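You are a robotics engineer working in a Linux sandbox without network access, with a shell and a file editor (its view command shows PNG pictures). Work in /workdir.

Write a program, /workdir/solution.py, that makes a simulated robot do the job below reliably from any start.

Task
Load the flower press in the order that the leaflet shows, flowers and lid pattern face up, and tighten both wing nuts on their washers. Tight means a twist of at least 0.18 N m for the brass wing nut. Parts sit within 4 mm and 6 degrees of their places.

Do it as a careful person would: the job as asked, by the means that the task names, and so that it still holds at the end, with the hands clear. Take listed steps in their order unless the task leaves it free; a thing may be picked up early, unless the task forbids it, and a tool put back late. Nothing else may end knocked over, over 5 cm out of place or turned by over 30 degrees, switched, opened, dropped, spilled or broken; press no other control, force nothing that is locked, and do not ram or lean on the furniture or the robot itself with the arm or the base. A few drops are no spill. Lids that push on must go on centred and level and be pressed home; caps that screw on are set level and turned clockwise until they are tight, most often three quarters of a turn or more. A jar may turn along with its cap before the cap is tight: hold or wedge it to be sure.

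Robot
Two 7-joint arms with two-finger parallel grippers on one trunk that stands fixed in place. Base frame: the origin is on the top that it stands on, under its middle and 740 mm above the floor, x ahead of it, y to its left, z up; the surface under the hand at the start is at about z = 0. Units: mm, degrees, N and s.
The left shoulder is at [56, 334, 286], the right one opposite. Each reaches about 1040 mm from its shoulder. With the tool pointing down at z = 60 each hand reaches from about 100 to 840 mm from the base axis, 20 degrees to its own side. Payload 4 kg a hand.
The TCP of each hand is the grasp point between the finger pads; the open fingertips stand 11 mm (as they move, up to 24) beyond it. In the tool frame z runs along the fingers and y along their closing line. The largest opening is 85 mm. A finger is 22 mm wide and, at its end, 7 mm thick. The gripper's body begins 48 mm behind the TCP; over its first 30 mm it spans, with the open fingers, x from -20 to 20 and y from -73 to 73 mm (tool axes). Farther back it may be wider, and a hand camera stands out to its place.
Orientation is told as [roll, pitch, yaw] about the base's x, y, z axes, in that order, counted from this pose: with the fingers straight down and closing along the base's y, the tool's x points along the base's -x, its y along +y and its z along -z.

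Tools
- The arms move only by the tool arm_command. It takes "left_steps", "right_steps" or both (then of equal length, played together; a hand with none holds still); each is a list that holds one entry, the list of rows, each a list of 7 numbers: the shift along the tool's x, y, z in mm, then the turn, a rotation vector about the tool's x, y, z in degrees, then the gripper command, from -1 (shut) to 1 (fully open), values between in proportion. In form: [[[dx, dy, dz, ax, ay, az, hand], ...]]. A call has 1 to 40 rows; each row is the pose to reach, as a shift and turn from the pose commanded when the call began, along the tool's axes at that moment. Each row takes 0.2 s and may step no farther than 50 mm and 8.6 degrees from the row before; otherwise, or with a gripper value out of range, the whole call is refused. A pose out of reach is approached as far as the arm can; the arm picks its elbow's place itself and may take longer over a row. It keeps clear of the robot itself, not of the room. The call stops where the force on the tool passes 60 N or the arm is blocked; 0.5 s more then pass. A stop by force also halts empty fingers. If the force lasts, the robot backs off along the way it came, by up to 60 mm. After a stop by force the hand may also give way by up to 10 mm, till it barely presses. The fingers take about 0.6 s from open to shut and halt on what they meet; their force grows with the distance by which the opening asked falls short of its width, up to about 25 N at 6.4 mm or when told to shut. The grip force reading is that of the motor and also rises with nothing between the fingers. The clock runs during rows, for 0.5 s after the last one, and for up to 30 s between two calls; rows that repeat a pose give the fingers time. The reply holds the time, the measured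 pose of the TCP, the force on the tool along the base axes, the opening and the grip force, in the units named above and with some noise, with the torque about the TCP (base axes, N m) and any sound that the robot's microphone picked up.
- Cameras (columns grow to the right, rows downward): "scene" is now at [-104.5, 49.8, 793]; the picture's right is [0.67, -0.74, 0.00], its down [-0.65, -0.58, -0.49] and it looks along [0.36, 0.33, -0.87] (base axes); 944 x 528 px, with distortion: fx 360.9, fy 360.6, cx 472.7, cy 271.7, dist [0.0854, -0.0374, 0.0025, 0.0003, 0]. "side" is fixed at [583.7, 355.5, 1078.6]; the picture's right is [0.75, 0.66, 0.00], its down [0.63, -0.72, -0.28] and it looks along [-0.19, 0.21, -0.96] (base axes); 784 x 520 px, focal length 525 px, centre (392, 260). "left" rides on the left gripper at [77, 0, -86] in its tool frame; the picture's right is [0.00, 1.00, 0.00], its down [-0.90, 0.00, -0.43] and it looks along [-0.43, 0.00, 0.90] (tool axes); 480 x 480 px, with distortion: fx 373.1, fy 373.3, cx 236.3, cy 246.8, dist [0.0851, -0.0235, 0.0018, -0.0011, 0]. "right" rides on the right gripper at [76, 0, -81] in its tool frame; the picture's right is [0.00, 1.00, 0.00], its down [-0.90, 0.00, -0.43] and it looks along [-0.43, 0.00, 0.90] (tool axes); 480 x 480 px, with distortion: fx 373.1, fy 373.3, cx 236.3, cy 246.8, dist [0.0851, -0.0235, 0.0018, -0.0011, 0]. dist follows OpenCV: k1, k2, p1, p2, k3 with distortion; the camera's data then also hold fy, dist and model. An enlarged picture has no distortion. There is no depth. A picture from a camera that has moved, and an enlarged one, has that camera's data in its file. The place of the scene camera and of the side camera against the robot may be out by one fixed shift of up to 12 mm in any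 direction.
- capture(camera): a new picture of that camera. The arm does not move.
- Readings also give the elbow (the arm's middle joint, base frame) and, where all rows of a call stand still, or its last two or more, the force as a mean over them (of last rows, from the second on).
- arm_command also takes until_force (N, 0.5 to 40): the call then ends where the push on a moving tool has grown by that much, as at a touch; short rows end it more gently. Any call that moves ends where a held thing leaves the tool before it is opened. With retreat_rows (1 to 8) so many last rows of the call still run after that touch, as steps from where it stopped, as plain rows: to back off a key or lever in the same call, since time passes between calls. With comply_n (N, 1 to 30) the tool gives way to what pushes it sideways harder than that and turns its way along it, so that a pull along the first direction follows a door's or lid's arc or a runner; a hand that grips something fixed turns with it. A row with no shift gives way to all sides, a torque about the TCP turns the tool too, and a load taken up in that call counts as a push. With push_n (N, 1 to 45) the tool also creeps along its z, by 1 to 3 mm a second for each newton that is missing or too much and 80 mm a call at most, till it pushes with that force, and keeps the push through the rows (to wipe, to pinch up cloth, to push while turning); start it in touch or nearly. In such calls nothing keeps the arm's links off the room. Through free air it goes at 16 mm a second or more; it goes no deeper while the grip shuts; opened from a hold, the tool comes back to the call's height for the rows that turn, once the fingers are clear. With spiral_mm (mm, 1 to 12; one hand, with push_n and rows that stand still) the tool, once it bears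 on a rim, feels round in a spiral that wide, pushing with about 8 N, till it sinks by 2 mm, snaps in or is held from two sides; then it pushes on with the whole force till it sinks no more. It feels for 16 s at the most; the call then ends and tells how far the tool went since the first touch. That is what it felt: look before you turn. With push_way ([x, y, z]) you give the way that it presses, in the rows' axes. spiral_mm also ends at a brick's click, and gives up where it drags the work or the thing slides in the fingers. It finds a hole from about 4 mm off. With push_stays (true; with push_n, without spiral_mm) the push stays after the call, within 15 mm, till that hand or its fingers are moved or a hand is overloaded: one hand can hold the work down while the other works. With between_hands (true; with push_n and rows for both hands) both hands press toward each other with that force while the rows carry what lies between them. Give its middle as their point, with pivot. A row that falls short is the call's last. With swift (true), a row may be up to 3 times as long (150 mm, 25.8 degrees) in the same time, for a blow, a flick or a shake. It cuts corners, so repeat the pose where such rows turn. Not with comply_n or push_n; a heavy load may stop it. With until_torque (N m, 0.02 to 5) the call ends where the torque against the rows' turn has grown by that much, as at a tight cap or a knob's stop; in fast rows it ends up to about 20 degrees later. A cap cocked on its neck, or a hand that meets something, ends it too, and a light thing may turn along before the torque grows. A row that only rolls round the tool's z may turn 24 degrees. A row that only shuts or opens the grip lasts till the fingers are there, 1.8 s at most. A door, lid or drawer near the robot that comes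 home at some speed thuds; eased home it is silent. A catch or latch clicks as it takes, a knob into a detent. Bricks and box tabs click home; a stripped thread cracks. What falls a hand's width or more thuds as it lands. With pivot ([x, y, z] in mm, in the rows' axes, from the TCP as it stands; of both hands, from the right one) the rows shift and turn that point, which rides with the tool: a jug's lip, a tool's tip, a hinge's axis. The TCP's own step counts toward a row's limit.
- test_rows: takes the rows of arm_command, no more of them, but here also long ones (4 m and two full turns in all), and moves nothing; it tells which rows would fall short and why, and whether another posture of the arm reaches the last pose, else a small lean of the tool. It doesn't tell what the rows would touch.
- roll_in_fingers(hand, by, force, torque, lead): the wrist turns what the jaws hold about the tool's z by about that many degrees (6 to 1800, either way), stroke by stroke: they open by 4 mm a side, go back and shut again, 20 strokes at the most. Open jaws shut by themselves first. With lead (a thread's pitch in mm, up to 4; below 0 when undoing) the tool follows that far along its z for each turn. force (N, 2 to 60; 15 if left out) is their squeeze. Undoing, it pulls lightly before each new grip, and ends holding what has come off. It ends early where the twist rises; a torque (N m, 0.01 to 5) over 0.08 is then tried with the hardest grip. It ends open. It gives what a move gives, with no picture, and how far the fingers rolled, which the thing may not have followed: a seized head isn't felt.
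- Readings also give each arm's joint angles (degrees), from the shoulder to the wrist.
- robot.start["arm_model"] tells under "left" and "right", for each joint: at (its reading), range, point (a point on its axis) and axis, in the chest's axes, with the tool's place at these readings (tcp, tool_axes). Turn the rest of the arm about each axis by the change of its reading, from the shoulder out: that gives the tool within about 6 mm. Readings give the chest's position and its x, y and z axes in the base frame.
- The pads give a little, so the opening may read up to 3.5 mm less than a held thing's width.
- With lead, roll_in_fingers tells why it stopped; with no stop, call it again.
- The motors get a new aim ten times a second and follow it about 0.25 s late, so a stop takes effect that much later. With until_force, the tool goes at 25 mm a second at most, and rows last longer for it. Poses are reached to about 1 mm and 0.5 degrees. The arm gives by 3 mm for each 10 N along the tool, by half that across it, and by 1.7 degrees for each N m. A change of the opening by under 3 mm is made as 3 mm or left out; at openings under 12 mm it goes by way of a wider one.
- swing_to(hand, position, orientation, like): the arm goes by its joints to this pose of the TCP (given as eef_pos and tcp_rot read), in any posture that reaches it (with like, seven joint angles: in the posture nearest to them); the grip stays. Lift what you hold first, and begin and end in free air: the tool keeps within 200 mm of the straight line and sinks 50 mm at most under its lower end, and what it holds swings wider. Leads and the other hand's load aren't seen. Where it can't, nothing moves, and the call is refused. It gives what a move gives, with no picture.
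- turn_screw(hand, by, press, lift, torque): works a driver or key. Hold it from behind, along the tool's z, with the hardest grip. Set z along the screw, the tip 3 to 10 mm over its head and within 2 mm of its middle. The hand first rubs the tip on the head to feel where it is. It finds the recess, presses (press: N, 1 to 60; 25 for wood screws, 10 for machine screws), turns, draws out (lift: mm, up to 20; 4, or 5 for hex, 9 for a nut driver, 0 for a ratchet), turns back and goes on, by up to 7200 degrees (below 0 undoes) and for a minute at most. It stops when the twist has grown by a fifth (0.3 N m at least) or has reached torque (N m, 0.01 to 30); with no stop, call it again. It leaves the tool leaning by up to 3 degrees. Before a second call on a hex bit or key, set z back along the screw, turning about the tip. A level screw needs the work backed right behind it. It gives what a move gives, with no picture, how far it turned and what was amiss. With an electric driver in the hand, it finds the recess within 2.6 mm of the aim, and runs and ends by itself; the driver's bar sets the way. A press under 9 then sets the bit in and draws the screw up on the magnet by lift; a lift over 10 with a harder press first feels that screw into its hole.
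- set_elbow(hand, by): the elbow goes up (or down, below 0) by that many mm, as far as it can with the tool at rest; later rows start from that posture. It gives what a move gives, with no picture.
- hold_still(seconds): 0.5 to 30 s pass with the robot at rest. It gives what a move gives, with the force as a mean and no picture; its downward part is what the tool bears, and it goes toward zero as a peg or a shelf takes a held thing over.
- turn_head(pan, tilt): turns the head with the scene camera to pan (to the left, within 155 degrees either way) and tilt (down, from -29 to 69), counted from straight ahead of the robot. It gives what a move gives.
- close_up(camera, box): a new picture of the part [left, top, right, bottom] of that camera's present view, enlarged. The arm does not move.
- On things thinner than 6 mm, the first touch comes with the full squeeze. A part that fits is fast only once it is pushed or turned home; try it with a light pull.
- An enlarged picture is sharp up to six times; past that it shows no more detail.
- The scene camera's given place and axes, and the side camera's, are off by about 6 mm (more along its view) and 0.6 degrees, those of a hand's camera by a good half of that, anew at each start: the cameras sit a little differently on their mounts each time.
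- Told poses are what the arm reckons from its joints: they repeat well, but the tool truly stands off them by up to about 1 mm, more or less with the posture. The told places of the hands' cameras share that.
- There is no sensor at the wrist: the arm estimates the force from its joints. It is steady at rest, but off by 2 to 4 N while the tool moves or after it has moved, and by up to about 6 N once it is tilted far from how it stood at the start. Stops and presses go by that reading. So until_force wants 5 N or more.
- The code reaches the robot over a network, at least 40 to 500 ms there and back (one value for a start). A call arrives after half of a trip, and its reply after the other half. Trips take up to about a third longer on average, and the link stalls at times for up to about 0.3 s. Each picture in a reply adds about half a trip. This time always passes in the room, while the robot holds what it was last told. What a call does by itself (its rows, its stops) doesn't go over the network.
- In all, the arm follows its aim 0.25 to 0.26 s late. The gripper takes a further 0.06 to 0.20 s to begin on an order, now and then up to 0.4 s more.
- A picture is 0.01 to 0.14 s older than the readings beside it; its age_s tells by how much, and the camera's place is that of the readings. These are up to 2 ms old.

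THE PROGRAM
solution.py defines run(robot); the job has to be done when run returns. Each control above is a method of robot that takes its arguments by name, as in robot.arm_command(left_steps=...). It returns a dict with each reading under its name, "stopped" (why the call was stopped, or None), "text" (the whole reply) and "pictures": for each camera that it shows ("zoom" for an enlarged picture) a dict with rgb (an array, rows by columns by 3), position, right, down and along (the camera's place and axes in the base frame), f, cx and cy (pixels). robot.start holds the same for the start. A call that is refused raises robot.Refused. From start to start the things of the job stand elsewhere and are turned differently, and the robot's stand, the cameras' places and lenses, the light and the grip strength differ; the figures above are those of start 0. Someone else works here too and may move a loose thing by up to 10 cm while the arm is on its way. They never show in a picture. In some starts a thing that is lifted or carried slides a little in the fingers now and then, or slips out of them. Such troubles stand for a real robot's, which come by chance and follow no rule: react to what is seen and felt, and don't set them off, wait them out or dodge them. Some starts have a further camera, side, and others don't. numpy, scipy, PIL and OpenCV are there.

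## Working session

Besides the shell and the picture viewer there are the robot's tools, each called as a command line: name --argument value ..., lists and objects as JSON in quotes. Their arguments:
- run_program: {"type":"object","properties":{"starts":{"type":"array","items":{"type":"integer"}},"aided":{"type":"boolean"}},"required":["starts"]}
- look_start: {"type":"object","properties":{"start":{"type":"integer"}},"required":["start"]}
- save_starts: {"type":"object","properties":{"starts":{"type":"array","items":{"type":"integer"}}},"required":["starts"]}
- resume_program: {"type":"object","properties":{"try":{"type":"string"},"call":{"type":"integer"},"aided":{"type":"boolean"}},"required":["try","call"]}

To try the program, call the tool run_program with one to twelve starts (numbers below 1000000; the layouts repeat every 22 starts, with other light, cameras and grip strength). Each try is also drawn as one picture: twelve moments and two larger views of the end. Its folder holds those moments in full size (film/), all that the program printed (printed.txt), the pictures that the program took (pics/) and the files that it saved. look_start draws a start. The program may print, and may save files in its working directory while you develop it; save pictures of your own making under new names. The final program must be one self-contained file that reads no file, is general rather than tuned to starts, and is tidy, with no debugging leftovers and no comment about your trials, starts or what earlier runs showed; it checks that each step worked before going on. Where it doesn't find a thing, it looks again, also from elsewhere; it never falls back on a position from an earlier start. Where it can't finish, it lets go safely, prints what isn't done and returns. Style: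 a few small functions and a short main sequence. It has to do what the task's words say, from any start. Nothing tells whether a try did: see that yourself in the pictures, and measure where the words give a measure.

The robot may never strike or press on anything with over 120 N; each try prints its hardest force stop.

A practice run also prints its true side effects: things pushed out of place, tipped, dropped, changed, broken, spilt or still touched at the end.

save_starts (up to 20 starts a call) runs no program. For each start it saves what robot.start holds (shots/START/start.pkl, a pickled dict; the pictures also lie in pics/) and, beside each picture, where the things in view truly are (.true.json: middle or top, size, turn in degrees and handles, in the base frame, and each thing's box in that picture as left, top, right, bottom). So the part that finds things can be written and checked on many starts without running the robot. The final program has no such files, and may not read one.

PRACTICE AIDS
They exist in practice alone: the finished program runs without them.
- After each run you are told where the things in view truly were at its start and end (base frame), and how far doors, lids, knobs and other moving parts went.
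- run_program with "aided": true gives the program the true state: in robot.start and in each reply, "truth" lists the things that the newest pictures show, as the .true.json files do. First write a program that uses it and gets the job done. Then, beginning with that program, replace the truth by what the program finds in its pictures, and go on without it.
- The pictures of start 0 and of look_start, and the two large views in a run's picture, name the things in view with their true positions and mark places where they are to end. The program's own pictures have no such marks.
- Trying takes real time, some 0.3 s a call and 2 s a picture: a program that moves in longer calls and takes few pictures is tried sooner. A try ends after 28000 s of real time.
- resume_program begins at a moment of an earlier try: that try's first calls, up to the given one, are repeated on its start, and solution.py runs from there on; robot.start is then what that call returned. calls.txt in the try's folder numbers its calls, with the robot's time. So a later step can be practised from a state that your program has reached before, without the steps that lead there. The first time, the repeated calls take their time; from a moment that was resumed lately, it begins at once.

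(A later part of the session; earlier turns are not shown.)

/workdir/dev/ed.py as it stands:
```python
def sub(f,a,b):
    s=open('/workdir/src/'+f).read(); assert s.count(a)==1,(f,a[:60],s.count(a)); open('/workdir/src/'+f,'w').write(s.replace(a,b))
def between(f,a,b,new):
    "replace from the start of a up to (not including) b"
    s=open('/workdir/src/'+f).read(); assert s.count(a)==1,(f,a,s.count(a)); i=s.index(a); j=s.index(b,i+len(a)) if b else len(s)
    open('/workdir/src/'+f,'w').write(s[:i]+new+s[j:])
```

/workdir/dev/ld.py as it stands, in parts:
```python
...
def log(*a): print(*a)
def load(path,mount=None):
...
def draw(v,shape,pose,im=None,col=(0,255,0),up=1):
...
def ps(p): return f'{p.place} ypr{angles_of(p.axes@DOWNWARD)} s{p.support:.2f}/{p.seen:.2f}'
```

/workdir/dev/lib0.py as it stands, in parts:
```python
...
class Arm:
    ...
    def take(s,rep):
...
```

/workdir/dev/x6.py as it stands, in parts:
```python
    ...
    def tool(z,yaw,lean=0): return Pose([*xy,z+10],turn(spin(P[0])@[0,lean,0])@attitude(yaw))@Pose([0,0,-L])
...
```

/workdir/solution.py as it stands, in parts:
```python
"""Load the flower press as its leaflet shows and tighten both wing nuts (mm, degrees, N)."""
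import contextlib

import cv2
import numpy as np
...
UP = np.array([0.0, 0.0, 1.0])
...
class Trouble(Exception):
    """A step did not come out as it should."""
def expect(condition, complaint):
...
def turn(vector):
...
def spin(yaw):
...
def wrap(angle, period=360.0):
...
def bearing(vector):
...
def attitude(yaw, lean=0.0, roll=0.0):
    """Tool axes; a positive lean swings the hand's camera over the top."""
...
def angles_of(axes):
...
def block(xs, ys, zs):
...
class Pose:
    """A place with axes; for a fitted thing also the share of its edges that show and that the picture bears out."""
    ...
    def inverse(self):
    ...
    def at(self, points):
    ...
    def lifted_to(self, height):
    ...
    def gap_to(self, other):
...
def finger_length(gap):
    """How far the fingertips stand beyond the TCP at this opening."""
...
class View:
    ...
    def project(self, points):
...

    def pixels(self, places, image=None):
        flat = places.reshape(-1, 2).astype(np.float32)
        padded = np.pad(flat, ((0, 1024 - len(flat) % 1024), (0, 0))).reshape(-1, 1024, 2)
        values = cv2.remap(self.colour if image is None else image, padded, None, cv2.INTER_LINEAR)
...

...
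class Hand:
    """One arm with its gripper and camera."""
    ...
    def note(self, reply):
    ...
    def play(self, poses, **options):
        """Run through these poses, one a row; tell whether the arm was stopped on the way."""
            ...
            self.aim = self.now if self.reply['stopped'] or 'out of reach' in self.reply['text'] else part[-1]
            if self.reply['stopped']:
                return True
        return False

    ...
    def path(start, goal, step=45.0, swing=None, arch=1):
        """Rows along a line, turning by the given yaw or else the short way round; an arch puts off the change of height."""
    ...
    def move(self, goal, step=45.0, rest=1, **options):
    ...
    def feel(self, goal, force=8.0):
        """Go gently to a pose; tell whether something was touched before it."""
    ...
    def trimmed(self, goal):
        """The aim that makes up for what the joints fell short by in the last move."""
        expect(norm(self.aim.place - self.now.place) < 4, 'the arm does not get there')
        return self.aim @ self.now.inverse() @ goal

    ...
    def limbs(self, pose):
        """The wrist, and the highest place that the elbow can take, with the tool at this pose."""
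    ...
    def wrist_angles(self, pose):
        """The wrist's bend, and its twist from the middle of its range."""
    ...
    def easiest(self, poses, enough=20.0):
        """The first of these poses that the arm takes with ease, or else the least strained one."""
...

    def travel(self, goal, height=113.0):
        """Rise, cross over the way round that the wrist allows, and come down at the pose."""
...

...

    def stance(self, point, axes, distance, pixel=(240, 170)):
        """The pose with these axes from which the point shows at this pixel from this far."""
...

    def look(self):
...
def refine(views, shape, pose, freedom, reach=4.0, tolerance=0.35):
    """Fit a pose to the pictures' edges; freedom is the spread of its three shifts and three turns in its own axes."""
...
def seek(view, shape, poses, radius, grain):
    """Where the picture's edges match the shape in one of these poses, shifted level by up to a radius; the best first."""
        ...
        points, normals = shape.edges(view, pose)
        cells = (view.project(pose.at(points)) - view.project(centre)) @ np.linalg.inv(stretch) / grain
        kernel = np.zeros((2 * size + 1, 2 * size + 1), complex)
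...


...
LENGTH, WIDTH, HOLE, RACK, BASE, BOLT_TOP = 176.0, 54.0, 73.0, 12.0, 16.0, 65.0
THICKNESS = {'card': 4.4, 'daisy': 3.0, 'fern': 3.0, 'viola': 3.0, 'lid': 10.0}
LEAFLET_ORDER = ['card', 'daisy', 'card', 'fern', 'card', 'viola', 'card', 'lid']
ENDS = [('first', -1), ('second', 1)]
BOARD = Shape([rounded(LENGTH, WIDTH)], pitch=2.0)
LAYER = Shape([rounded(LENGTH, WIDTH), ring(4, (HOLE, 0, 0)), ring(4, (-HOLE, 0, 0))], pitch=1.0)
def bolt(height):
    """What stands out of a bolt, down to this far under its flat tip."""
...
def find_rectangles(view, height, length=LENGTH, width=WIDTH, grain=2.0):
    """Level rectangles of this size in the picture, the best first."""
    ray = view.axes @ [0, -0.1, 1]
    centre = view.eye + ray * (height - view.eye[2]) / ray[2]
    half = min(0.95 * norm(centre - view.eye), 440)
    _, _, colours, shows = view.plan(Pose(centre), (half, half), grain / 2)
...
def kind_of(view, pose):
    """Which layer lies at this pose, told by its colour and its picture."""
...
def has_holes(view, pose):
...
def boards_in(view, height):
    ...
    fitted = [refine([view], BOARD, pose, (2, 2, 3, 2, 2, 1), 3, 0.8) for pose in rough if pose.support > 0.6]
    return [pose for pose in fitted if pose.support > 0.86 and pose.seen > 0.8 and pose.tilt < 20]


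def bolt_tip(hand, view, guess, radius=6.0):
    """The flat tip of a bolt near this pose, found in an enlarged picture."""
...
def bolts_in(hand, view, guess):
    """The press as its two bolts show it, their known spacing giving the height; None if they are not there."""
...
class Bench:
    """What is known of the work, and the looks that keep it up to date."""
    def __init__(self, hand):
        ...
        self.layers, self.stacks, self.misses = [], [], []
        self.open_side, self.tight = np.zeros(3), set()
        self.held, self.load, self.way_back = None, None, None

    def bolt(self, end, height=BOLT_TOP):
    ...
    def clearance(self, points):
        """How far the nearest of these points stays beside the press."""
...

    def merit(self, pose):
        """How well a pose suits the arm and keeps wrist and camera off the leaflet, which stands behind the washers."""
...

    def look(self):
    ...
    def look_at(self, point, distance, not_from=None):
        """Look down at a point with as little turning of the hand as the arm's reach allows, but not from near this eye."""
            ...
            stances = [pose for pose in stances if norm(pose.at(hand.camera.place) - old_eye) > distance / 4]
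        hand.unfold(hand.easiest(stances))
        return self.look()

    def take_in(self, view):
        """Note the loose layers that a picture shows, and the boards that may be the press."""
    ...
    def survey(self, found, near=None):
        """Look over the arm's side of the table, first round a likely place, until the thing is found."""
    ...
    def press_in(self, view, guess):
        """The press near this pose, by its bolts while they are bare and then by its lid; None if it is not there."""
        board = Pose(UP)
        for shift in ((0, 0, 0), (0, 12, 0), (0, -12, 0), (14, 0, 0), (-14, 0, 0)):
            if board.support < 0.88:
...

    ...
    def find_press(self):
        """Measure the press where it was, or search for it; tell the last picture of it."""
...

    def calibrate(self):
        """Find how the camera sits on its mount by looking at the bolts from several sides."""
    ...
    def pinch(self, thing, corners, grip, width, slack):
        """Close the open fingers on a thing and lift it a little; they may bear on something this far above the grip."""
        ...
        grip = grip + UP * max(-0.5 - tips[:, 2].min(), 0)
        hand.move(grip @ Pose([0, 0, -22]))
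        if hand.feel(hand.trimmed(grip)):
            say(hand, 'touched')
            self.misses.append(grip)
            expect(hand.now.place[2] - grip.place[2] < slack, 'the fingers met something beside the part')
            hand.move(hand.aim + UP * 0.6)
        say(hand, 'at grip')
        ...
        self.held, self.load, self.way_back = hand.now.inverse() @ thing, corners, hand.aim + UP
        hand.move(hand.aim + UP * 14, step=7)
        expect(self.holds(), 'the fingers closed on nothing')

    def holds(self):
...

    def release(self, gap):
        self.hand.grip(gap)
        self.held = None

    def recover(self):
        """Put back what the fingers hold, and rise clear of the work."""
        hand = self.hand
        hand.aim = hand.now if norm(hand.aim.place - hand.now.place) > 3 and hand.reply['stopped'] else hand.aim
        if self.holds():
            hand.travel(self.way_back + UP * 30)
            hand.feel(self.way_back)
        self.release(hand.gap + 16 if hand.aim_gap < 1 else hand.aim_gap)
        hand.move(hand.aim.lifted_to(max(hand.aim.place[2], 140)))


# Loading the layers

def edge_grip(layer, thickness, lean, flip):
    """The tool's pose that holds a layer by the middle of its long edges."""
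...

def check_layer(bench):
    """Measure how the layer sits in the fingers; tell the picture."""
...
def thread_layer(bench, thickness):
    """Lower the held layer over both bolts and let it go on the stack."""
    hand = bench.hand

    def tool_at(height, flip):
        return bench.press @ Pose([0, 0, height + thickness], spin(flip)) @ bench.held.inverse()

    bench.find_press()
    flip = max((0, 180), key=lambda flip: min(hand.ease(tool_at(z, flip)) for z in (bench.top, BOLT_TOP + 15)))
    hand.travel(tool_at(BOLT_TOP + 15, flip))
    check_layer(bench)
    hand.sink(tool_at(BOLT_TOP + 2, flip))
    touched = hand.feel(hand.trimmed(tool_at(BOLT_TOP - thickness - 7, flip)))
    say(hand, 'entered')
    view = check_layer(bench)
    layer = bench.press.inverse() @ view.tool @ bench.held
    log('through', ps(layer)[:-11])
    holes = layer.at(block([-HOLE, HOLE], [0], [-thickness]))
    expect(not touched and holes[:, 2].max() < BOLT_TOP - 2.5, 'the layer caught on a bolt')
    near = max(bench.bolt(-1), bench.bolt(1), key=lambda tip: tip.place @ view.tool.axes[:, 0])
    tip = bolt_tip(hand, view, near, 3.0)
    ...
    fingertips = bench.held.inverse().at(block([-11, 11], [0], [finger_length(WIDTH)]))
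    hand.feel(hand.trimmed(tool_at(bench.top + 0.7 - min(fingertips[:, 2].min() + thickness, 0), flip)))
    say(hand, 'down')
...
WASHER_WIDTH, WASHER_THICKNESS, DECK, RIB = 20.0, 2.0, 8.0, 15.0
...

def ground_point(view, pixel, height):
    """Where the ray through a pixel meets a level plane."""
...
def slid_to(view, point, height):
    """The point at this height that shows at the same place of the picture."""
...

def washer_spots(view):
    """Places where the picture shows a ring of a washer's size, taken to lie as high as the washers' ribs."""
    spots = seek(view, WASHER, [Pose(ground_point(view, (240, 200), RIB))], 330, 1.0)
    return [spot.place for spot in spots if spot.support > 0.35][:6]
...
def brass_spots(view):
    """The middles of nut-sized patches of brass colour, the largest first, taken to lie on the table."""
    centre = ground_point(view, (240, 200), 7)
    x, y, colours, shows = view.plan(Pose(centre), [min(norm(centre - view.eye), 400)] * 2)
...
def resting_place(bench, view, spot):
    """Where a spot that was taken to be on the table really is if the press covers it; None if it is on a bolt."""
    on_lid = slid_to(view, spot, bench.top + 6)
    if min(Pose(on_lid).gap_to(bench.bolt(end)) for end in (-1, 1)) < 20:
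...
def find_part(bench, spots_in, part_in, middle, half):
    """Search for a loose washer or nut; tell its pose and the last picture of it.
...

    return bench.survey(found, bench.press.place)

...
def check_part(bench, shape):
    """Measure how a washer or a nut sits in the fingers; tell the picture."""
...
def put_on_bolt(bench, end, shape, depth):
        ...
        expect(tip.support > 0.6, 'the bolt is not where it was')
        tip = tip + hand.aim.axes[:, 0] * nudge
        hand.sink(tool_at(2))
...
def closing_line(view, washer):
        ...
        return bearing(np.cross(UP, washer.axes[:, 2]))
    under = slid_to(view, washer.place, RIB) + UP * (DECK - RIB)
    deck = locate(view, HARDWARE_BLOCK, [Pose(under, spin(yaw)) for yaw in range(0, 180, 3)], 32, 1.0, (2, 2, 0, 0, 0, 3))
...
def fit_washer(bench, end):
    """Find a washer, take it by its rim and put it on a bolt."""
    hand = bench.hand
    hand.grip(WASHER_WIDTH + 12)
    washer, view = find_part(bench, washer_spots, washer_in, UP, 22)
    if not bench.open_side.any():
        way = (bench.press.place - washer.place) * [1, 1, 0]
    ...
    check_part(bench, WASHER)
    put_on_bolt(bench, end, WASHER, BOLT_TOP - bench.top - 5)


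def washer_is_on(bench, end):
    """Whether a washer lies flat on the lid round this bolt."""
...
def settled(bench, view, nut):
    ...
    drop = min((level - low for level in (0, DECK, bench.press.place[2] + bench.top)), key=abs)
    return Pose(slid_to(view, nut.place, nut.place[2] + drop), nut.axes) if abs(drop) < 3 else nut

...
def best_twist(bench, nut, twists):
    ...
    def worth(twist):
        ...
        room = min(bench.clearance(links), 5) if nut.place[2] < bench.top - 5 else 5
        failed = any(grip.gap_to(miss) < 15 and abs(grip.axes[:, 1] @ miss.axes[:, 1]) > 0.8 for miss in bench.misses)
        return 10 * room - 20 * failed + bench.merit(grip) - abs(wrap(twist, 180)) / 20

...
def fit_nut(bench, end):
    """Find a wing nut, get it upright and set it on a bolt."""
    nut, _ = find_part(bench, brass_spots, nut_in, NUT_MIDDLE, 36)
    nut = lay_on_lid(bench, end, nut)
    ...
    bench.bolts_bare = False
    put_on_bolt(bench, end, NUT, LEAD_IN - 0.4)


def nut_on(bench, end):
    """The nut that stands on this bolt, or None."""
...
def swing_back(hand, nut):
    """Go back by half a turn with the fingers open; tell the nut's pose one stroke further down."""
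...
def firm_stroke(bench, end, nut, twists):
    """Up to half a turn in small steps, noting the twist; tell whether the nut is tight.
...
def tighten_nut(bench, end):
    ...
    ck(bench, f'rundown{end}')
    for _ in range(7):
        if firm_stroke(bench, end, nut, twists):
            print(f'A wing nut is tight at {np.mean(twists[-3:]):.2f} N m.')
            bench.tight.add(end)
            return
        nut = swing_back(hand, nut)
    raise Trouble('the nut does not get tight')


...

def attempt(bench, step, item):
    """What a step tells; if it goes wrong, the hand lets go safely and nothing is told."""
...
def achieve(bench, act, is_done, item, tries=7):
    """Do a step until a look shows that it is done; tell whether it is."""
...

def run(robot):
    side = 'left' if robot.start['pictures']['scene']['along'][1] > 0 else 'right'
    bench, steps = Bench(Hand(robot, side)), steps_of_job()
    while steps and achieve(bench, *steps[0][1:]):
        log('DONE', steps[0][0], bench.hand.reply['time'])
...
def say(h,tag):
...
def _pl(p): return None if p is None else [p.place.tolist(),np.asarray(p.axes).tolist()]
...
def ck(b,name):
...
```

```bash
cd /workdir; cat > /tmp/e1.py <<'E'
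exec(open('dev/ed.py').read())
import re
A,B,C,D,L,F,G,H,Z=[f'{n}.py' for n in 'a_core b_fit c_boards d_bench e_layers f_small g_washers h_nuts z_main'.split()]
# view helpers
sub(A,'''    def pixels(self, places, image=None):''','''    def slid(self, points, height):
        """The points at this height that show at the same places of the picture."""
        return self.eye + (points - self.eye) * (height - self.eye[2]) / (points[..., 2:] - self.eye[2])

    def middle(self, height):
        """The point at this height that shows in the middle of what the fingers leave of the picture."""
        return self.slid(self.eye + self.axes @ [0, -0.11, 1], height)

    def pixels(self, places, image=None):''')
between(F,'def ground_point','def washer_spots','')
sub(F,'ground_point(view, (240, 200), RIB)','view.middle(RIB)')
sub(F,'ground_point(view, (240, 200), 7)','view.middle(7)')
sub(F,'slid_to(view, spot,','view.slid(spot,')
sub(G,'slid_to(view, washer.place,','view.slid(washer.place,')
sub(H,'slid_to(view, nut.place,','view.slid(nut.place,')
sub(C,'''    ray = view.axes @ [0, -0.1, 1]
    centre = view.eye + ray * (height - view.eye[2]) / ray[2]
''','''    centre = view.middle(height)
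''')
sub(B,'''(view.project(pose.at(points)) - view.project(centre)) @ np.linalg.inv(stretch) / grain''','''(view.slid(pose.at(points), centre[2]) - centre)[:, :2] / grain''')
# slips, reach, posture
sub(A,'''            if self.reply['stopped']:
                return True''','''            if self.reply['stopped']:
                expect('left the tool' not in self.reply['stopped'], 'the part has slipped out of the fingers')
                return True''')
sub(A,'''expect(norm(self.aim.place - self.now.place) < 4, 'the arm does not get there')''','''expect(norm(self.aim.place - self.now.place) < 4 and 'out of reach' not in self.reply['text'], 'the arm does not get there')''')
between(A,'    def travel(','    def stance(','''    def crossing(self, start, goal):
        """Rows between two high poses that turn the way round that the wrist allows and strain the arm least."""
        sweep = wrap(bearing(self.limbs(goal)[0] - self.shoulder) - bearing(self.limbs(start)[0] - self.shoulder))
        twist = wrap(self.wrist_angles(goal)[1] + 180 * (self.joints[5] < 0))
        wanted = twist + self.sign * self.joints[6] + sweep
        yaws = angles_of(start.axes)[0], angles_of(goal.axes)[0]
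        swing = wanted + wrap(yaws[1] - yaws[0] - wanted)
        early, late = Pose(start.place, goal.axes), Pose(goal.place, start.axes)
        first, last = Pose(start.place, attitude(yaws[0])), Pose(goal.place, attitude(yaws[1]))
        arches = (3, 2, 1) if start.place[2] > goal.place[2] + 100 else (1,)
        ways = [self.path(start, goal, swing=swing, arch=arch) for arch in arches]
        ways += [self.path(start, first) + self.path(first, last, swing=swing, arch=arches[0]) + self.path(last, goal),
                 self.path(start, late, arch=arches[0]) + self.path(late, goal, swing=swing),
                 self.path(start, early, swing=swing) + self.path(early, goal, arch=arches[0])]
        eases = [min(12.0, *(self.ease(pose) for pose in way)) for way in ways]
        return next(way for way, ease in zip(ways, eases) if ease >= max(eases) - 2)

    def travel(self, goal, height=113.0):
        """Rise, cross over and come down at the pose."""
        self.unfold(goal)
        start, over = (pose.lifted_to(max(pose.place[2], height)) for pose in (self.aim, goal))
        rows = self.path(self.aim, start) if start.place[2] > self.aim.place[2] else []
        expect(not self.play(rows + self.crossing(start, over) + [over] * 2), 'the arm was stopped on its way')
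        self.unfold(goal)
        sag = self.limbs(self.aim)[1][2] - self.reply[f'{self.side}_elbow'][2]
        if sag > 25:
            self.note(self.robot.set_elbow(hand=self.side, by=float(sag)))
        miss = self.now.place - self.aim.place
        self.aim = self.now if norm(miss) > 2 else self.aim + 0.3 * miss
        if norm(self.aim.place - goal.place) > 1.5:
            expect(not self.move(goal, rest=2), 'the arm was stopped on its way')

    def unfold(self, goal):
        """If the shoulder or the wrist is bent backwards and the hand is empty, swing into the plain posture high over a pose."""
        if self.aim_gap > 0 and (self.joints[5] < 0 or self.joints[1] < 0 and abs(self.joints[2]) > 60):
            say(self, 'unfold')
            high = goal.lifted_to(max(goal.place[2], 300))
            self.move(self.aim.lifted_to(high.place[2]))
            like = [-self.sign * bearing(high.place - self.shoulder), 25, 0, 65, 0, 90, -self.sign * self.wrist_angles(high)[1]]
            with contextlib.suppress(self.robot.Refused):
                self.note(self.robot.swing_to(hand=self.side, position=high.place.tolist(), like=np.array(like).tolist(),
                                              orientation=angles_of(high.axes)[::-1].tolist()))
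                self.aim = self.now

''')
sub(D,'''        hand.unfold(hand.easiest(stances))
''','''        stance = hand.easiest(stances)
        hand.travel(stance, stance.place[2])
''')
# boards
sub(C,'''pose.seen > 0.8 and pose.tilt < 20]
''','''pose.seen > 0.8 and pose.tilt < 20 and -3 < pose.place[2] < BOLT_TOP]


def leaning_boards(view, point):
    """The boards that lie round a point in a picture, level or leaning on something."""
    tilts = [(0, 0, 0)] + [sign * np.array(tilt) for tilt in ((25, 0, 0), (45, 0, 0), (0, 18, 0)) for sign in (-1, 1)]
    boards = []
    for first in range(0, 180, 30):
        poses = [Pose(point, spin(yaw) @ turn(tilt)) for yaw in range(first, first + 30, 5) for tilt in tilts]
        boards += seek(view, BOARD, poses, 140, 2.5)[:4]
    boards = sorted(boards, key=lambda pose: -pose.support)[:12]
    boards = [refine([view], BOARD, pose, (8, 8, 12, 10, 10, 5), 7, 1.5) for pose in boards]
    boards = [refine([view], BOARD, pose, (3, 3, 6, 6, 6, 2), 3, 0.8) for pose in boards if pose.support > 0.55]
    return [pose for pose in boards if pose.support > 0.72 and pose.seen > 0.8 and -4 < pose.place[2] < BOLT_TOP + 20]
''')
# bench
sub(D,'''self.held, self.load, self.way_back = None, None, None''','''self.held, self.load, self.way_back, self.left_at = None, None, None, None''')
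sub(D,'''    def merit(self, pose):''','''    def intrusion(self, points):
        """How deep the worst of these points goes into the table, the press or a bolt."""
        x, y, z = np.abs(self.press.inverse().at(points)).T
        heights = self.top * (x < LENGTH / 2 + 2) * (y < WIDTH / 2 + 2) + (BOLT_TOP + 2 - self.top) * (np.hypot(x - HOLE, y) < 9)
        return (heights - points[:, 2]).max()

    def missed_with(self, grip):
        """Whether the fingers have met something at this grip before."""
        return any(grip.gap_to(miss) < 15 and abs(grip.axes[:, 1] @ miss.axes[:, 1]) > 0.8 for miss in self.misses)

    def merit(self, pose):''')
sub(D,'x, y, z = np.abs(self.press.inverse().at(points)).T','x, y, _ = np.abs(self.press.inverse().at(points)).T')
sub(H,'''        failed = any(grip.gap_to(miss) < 15 and abs(grip.axes[:, 1] @ miss.axes[:, 1]) > 0.8 for miss in bench.misses)
        return 10 * room - 20 * failed''','''        return 10 * room - 20 * bench.missed_with(grip)''')
sub(D,'''        board = Pose(UP)
        for shift''','''        press, board = self.bolts_bare and self.hand.mount.any() and bolts_in(self.hand, view, guess), Pose(UP)
        if press:
            return press
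        for shift''')
between(D,'    def release(',None,'''    def release(self, gap):
        self.hand.grip(gap)
        if self.held:
            self.held, self.left_at = None, (self.hand.now @ self.held).place

    def recover(self):
        """Put back what the fingers hold, and rise clear of the work."""
        hand = self.hand
        with contextlib.suppress(Trouble):
            if self.holds():
                hand.travel(self.way_back + UP * 30)
                hand.feel(self.way_back)
        self.release(hand.gap + 12 if hand.aim_gap < 1 else hand.aim_gap)
        hand.move(hand.aim.lifted_to(max(hand.aim.place[2], 140)))
''')
sub(D,'''        hand.move(hand.aim + UP * 14, step=7)
        expect(self.holds(), 'the fingers closed on nothing')''','''        hand.move(hand.aim + UP * 14, step=7)
        self.misses += [] if self.holds() else [grip]
        expect(self.holds(), 'the fingers closed on nothing')''')
sub(D,'''            self.misses.append(grip)
            expect(hand.now.place[2] - grip.place[2] < slack, 'the fingers met something beside the part')
            hand.move''','''            expect(hand.now.place[2] - grip.place[2] < slack, 'the fingers met something beside the part')
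            hand.move''')
sub(D,'''        self.misses += [] if self.holds() else [grip]
        expect(self.holds(), 'the fingers closed on nothing')''','''        expect(self.holds(), 'the fingers closed on nothing')
        self.misses.pop()''')
sub(D,'''        hand.move(grip @ Pose([0, 0, -22]))
        if hand.feel(''','''        self.misses.append(grip)
        hand.move(grip @ Pose([0, 0, -22]))
        if hand.feel(''')
sub(D,'''Whether the fingers have met something at this grip before.''','''Whether this grip has failed before.''')
between(L,'def edge_grip','def check_layer','''OPENING = WIDTH + 14
UNDERSIDE = np.vstack([block([-11, 0, 11], np.outer([-1, 1], [WIDTH / 2, OPENING / 2 + 8]).ravel(), [finger_length(WIDTH)]),
                       block(np.linspace(-19, 19, 5), np.linspace(-68, 68, 15), [finger_length(OPENING) - 42])])


def edge_grip(layer, thickness, lean, flip, shift):
    """The tool's pose that holds a layer by its long edges, this far from their middle."""
    dip = thickness + 1.5 - 6 * abs(np.sin(np.radians(lean)))
    return layer @ Pose([shift, 0, -dip], attitude(flip, lean)) @ Pose([0, 0, -finger_length(WIDTH)])


def best_grip(bench, layer, thickness):
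    """How well the arm can take a layer and bring it to the press, and with which lean, flip and shift."""
    hand, seat = bench.hand, bench.press + UP * (bench.top + thickness)

    def ease(grip):
        return min(hand.ease(grip), hand.ease(grip.lifted_to(max(grip.place[2], 105))))

    def worth(lean, flip, shift):
        grip = edge_grip(layer, thickness, lean, flip, shift)
        at_press = max(ease(edge_grip(seat, thickness, lean, flip + 90 - 90 * way, shift * way)) for way in (-1, 1))
        cramp = np.clip(bench.intrusion(grip.at(UNDERSIDE)) - 2, 0, 8)
        return min(ease(grip), at_press, 16) + ease(grip) / 1000 - abs(lean) / 10 - abs(shift) / 3 - 8 * cramp - 30 * bench.missed_with(grip)

    choices = [(lean, flip, shift) for lean in range(-36, 37, 6) for flip in (0, 180) for shift in range(-60, 61, 20)]
    return max((worth(*choice), choice) for choice in choices)


def fallen_layer(bench, kind):
    """The layer that has left the fingers, which lies least like those on the racks; None if it does not show."""
    spot, view = np.append(bench.left_at[:2], RACK + 8), None

    def oddness(pose):
        askew = min(abs(pose.place[2] - RACK - THICKNESS[kind]), 8) + min(pose.tilt, 8)
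        return askew + 8 * (bench.clearance(pose.at(BOARD.lines[0])) < 10) - pose.gap_to(Pose(spot)) / 30 + 30 * pose.support

    def is_stack(pose):
        return pose.gap_to(bench.press) < 6 and abs(wrap(pose.yaw - bench.press.yaw, 180)) < 5 and pose.place[2] < bench.top + 3

    for _ in range(3):
        view = bench.look_at(spot, 380, view and view.eye)
        boards = leaning_boards(view, spot)
        save(view, 'fallen', spot=spot, kind=kind, top=bench.top, press=_pl(bench.press), boards=[_pl(b) for b in boards])
        boards = [pose for pose in boards if kind_of(view, pose) == kind and not is_stack(pose)]
        if boards:
            log('fallen', ps(bench.press.inverse() @ max(boards, key=oddness)), len(boards))
            return max(boards, key=oddness)
    return None


def racked_layer(bench, kind, near):
    """The loose layer of this kind that is easiest to take."""
    def found(view):
        bench.take_in(view)
        return kind in dict(bench.layers)

    if kind not in dict(bench.layers):
        bench.survey(found, near)
    return max((pose for k, pose in bench.layers if k == kind), key=lambda pose: best_grip(bench, pose, THICKNESS[kind]))


def find_layer(bench, kind):
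    """Hover over a loose layer of this kind, first of all one that has fallen; tell its pose and the pose that grips it."""
    hand, thickness, near = bench.hand, THICKNESS[kind], None
    for _ in range(4):
        fallen = bench.left_at is not None and fallen_layer(bench, kind)
        last = fallen or racked_layer(bench, kind, near)
        bench.layers = [(k, known) for k, known in bench.layers if k != kind or known.gap_to(last) > 25]
        _, choice = best_grip(bench, last, thickness)
        hand.travel(edge_grip(last, thickness, *choice) @ Pose([0, 0, -110]))
        view, near = hand.look(), last.place
        pose = refine([view], LAYER, last, (8, 8, 6, 4 * bool(fallen), 4 * bool(fallen), 4), 9)
        pose = refine([view], LAYER, pose, (2, 2, 3, 2, 2, 1), 2, 0.5)
        log('layer', kind, ps(pose), kind_of(view, pose), choice)
        if pose.support > 0.7 and kind_of(view, pose) == kind and (fallen or has_holes(view, pose)):
            pose = pose if pose.tilt > 2 else Pose(pose.place, spin(pose.yaw))
            return pose, edge_grip(pose, thickness, *choice)
        save(view, 'layerbad', guess=_pl(last))
        bench.take_in(view)
    raise Trouble(f'no {kind} layer is to be found')


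''')
sub(L,'''key=lambda tip: tip.place @ view.tool.axes[:, 0])''','''key=lambda tip: -norm(view.project(tip.place) - [240, 225]))''')
between(L,'''    hand.feel(hand.trimmed(tool_at(bench.top + 0.7''',None,'''    seat = tool_at(bench.top + 0.7 - min(fingertips[:, 2].min() + thickness, 0), flip)
    hand.feel(hand.trimmed(seat))
    say(hand, 'down')
    expect(bench.holds() and hand.now.place[2] < seat.place[2] + 3, 'the layer does not go down to the stack')
    bench.release(OPENING)


def load_layer(bench, kind):
    """Take a layer up by its long edges, put it on the stack and see that it lies there face up."""
    thickness = THICKNESS[kind]
    bench.hand.grip(OPENING)
    layer, grip = find_layer(bench, kind)
    bench.pinch(layer, block([-90, 90], [-29, 29], [0, -thickness]), grip, WIDTH, thickness - 1)
    check_layer(bench)
    thread_layer(bench, thickness)
    view = bench.find_press()
    log('ON?', kind, kind_of(view, bench.press + UP * (bench.top + thickness)))
    expect(kind_of(view, bench.press + UP * (bench.top + thickness)) == kind, 'the layer does not lie on the stack')
    bench.top += thickness
''')
# small parts
sub(F,'''    return bench.survey(found, bench.press.place)''','''    return bench.survey(found, bench.press.place if bench.left_at is None else np.append(bench.left_at[:2], 10))''')
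between(F,'''    hand = bench.hand
    bench.find_press()
    tip, axes''','''        tip = tip + hand.aim''','''    hand = bench.hand
    tip, axes = bench.bolt(end), spin((hand.aim @ bench.held).yaw)

    def tool_at(height):
        return Pose(tip.place + UP * height, axes) @ bench.held.inverse()

    axes = max((spin(yaw) @ axes for yaw in sorted(range(-180, 180, 30), key=abs)),
               key=lambda turned: min(hand.ease(Pose(tip.place, turned) @ bench.held.inverse()), 12))
    for nudge in (0, 0, 0.9, -0.9):
        hand.travel(tool_at(28))
        view = check_part(bench, shape)
        tip = bolt_tip(hand, view, bench.bolt(end), 4.0)
        log('tip', tip.place - bench.bolt(end).place, round(tip.support, 2))
        if tip.support < 0.6:
            bench.find_press()
            tip = bench.bolt(end)
            continue
''')
sub(G,'''    """Find a washer, take it by its rim and put it on a bolt."""
    hand = bench.hand
''','''    """Find a washer, take it by its rim and put it on a bolt."""
    hand = bench.hand
    if bench.left_at is not None and washer_is_on(bench, end):
        return
''')
sub(G,'''BOLT_TOP - bench.top - 5)
''','''BOLT_TOP - bench.top - 5)
    expect(washer_is_on(bench, end), 'the washer does not lie round the bolt')
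''')
sub(H,'''    nut, _ = find_part(bench, brass_spots''','''    if bench.left_at is not None and nut_on(bench, end):
        return
    nut, _ = find_part(bench, brass_spots''')
sub(H,'''LEAD_IN - 0.4)
''','''LEAD_IN - 0.4)
    expect(nut_on(bench, end), 'the nut does not stand on the bolt')
''')
between(H,'''    for _ in range(7):
        if firm_stroke''',None,'''    for _ in range(7):
        if firm_stroke(bench, end, nut, twists):
            nut = nut_on(bench, end)
            expect(nut and nut.place[2] < seat + 2, 'the nut does not sit down on its washer')
            return print(f'A wing nut is tight at {np.mean(twists[-3:]):.2f} N m.')
        nut = swing_back(hand, nut)
    raise Trouble('the nut does not get tight')
''')
sub(D,'self.open_side, self.tight = np.zeros(3), set()','self.open_side = np.zeros(3)')
sub(D,'def calibrate(self):','def calibrate(self):')
between(Z,'def attempt','def run(','''def achieve(bench, step, tries=7):
    """Try a step until it works, letting go safely whenever it does not; tell whether it has."""
    bench.left_at, bench.misses = None, []
    for _ in range(tries):
        try:
            step()
            return True
        except (Trouble, bench.hand.robot.Refused) as trouble:
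            print(f'Trying again: {trouble}.')
            log('TROUBLE', trouble, bench.hand.reply['time'], bench.hand.reply['stopped'])
            with contextlib.suppress(Trouble, bench.hand.robot.Refused):
                bench.recover()
    return False


def steps_of_job(bench):
    steps = [('find the press', bench.calibrate)]
    steps += [(f'load layer {k + 1} ({kind})', partial(load_layer, bench, kind)) for k, kind in enumerate(LEAFLET_ORDER)]
    steps += [(f'fit the {name} washer', partial(fit_washer, bench, end)) for name, end in ENDS]
    for name, end in ENDS:
        steps += [(f'set on the {name} wing nut', partial(fit_nut, bench, end)),
                  (f'tighten the {name} wing nut', partial(tighten_nut, bench, end))]
    return steps


''')
sub(Z,'''    bench, steps = Bench(Hand(robot, side)), steps_of_job()
    while steps and achieve(bench, *steps[0][1:]):''','''    bench = Bench(Hand(robot, side))
    steps = steps_of_job(bench)
    while steps and achieve(bench, steps[0][1]):''')
sub(A,'import contextlib\n','import contextlib\nfrom functools import partial\n')
E
python /tmp/e1.py && python dev/mk.py - && python -m pyflakes solution.py 2>&1 | head; ls runs/032_start12/*.pkl runs/032_start9/*.pkl; python - <<'E'
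exec(open('/workdir/dev/ld.py').read())
def save(*a,**k): pass
ims=[]
for f,spot in (('runs/032_start9/v001_noton.pkl',[560,-540,20]),):
    v=load(f);t=time.time();bs=leaning_boards(v,np.array(spot,float));print(time.time()-t)
    im=draw(v,BOARD,None)
    for b in bs: print(kind_of(v,b),ps(b));draw(v,BOARD,b,im)
E
```

```text
python3.13: No module named pyflakes
runs/032_start12/v001_tipbad.pkl
runs/032_start12/v002_tipbad.pkl
runs/032_start12/v003_tipbad.pkl
runs/032_start12/v004_tipbad.pkl
runs/032_start12/v005_layerbad.pkl
runs/032_start12/v006_layerbad.pkl
runs/032_start12/v007_tipbad.pkl
runs/032_start12/v008_tipbad.pkl
runs/032_start12/v009_tipbad.pkl
runs/032_start12/v010_tipbad.pkl
runs/032_start12/v011_tipbad.pkl
runs/032_start12/v012_tipbad.pkl
runs/032_start12/v013_tipbad.pkl
runs/032_start12/v014_tipbad.pkl
runs/032_start12/v015_tipbad.pkl
runs/032_start12/v016_tipbad.pkl
runs/032_start9/v001_noton.pkl
runs/032_start9/v002_noton.pkl
runs/032_start9/v003_noton.pkl
runs/032_start9/v004_noton.pkl
runs/032_start9/v005_noton.pkl
runs/032_start9/v006_noton.pkl
runs/032_start9/v007_noton.pkl
2.0314762592315674
daisy [ 584.88 -571.35   22.54] ypr[51.93  0.46  0.31] s0.73/1.00
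```

```bash
cd /workdir; cat > dev/inj.py <<'E'
import zlib
class Inj:
    """dev only: lets the held thing fall at a random row of the carry"""
    def __init__(s,robot):
        s.r=robot; s.count=None; s.rng=np.random.default_rng(zlib.crc32(robot.start['pictures']['scene']['rgb'].tobytes())+SEED)
    def __getattr__(s,k): return getattr(s.r,k)
    def arm_command(s,**kw):
        key=[k for k in kw if k.endswith('_steps')][0]; rows=kw[key][0]; side=key.split('_')[0]
        if s.count is not None and rows[0][6]==-1 and s.bench.holds() and len(rows)>4 and 'until_force' not in kw:
            if s.count<len(rows)-2:
                k=s.count; s.count=None; op=min((s.bench.hand.gap+22)/42.5-1,1)
                rows=rows[:k]+[r[:6]+[op] for r in rows[k:k+2]]
                s.r.arm_command(**{key:[rows]})
                s.r.hold_still(seconds=0.5)
                rep=dict(s.r.arm_command(**{key:[[[0,0,0,0,0,0,-1]]]}))
                rep['stopped']='injected: the held thing left the tool'
                log('INJECT',k,rep[side+'_eef_pos'])
                return rep
            s.count-=len(rows)-2
        return s.r.arm_command(**kw)
SEED=0
E
cat dev/inj.py > dev/x6.py; cat >> dev/x6.py <<'E'
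def run(robot):
    robot=Inj(robot)
    side = 'left' if robot.start['pictures']['scene']['along'][1] > 0 else 'right'
    bench = robot.bench = Bench(Hand(robot, side))
    steps = steps_of_job(bench)
    while len(steps)>6:
        robot.count=int(robot.rng.integers(2,40)) if len(steps)<15 else None
        if not achieve(bench, steps[0][1], 4): break
        log('DONE', steps[0][0], bench.hand.reply['time'])
        steps.pop(0)
        ck(bench, f'left{len(steps)}')
    bench.look_at(bench.press.place,380)
E
python dev/mk.py x6; python -m py_compile solution.py
```

```text
(no output)
```

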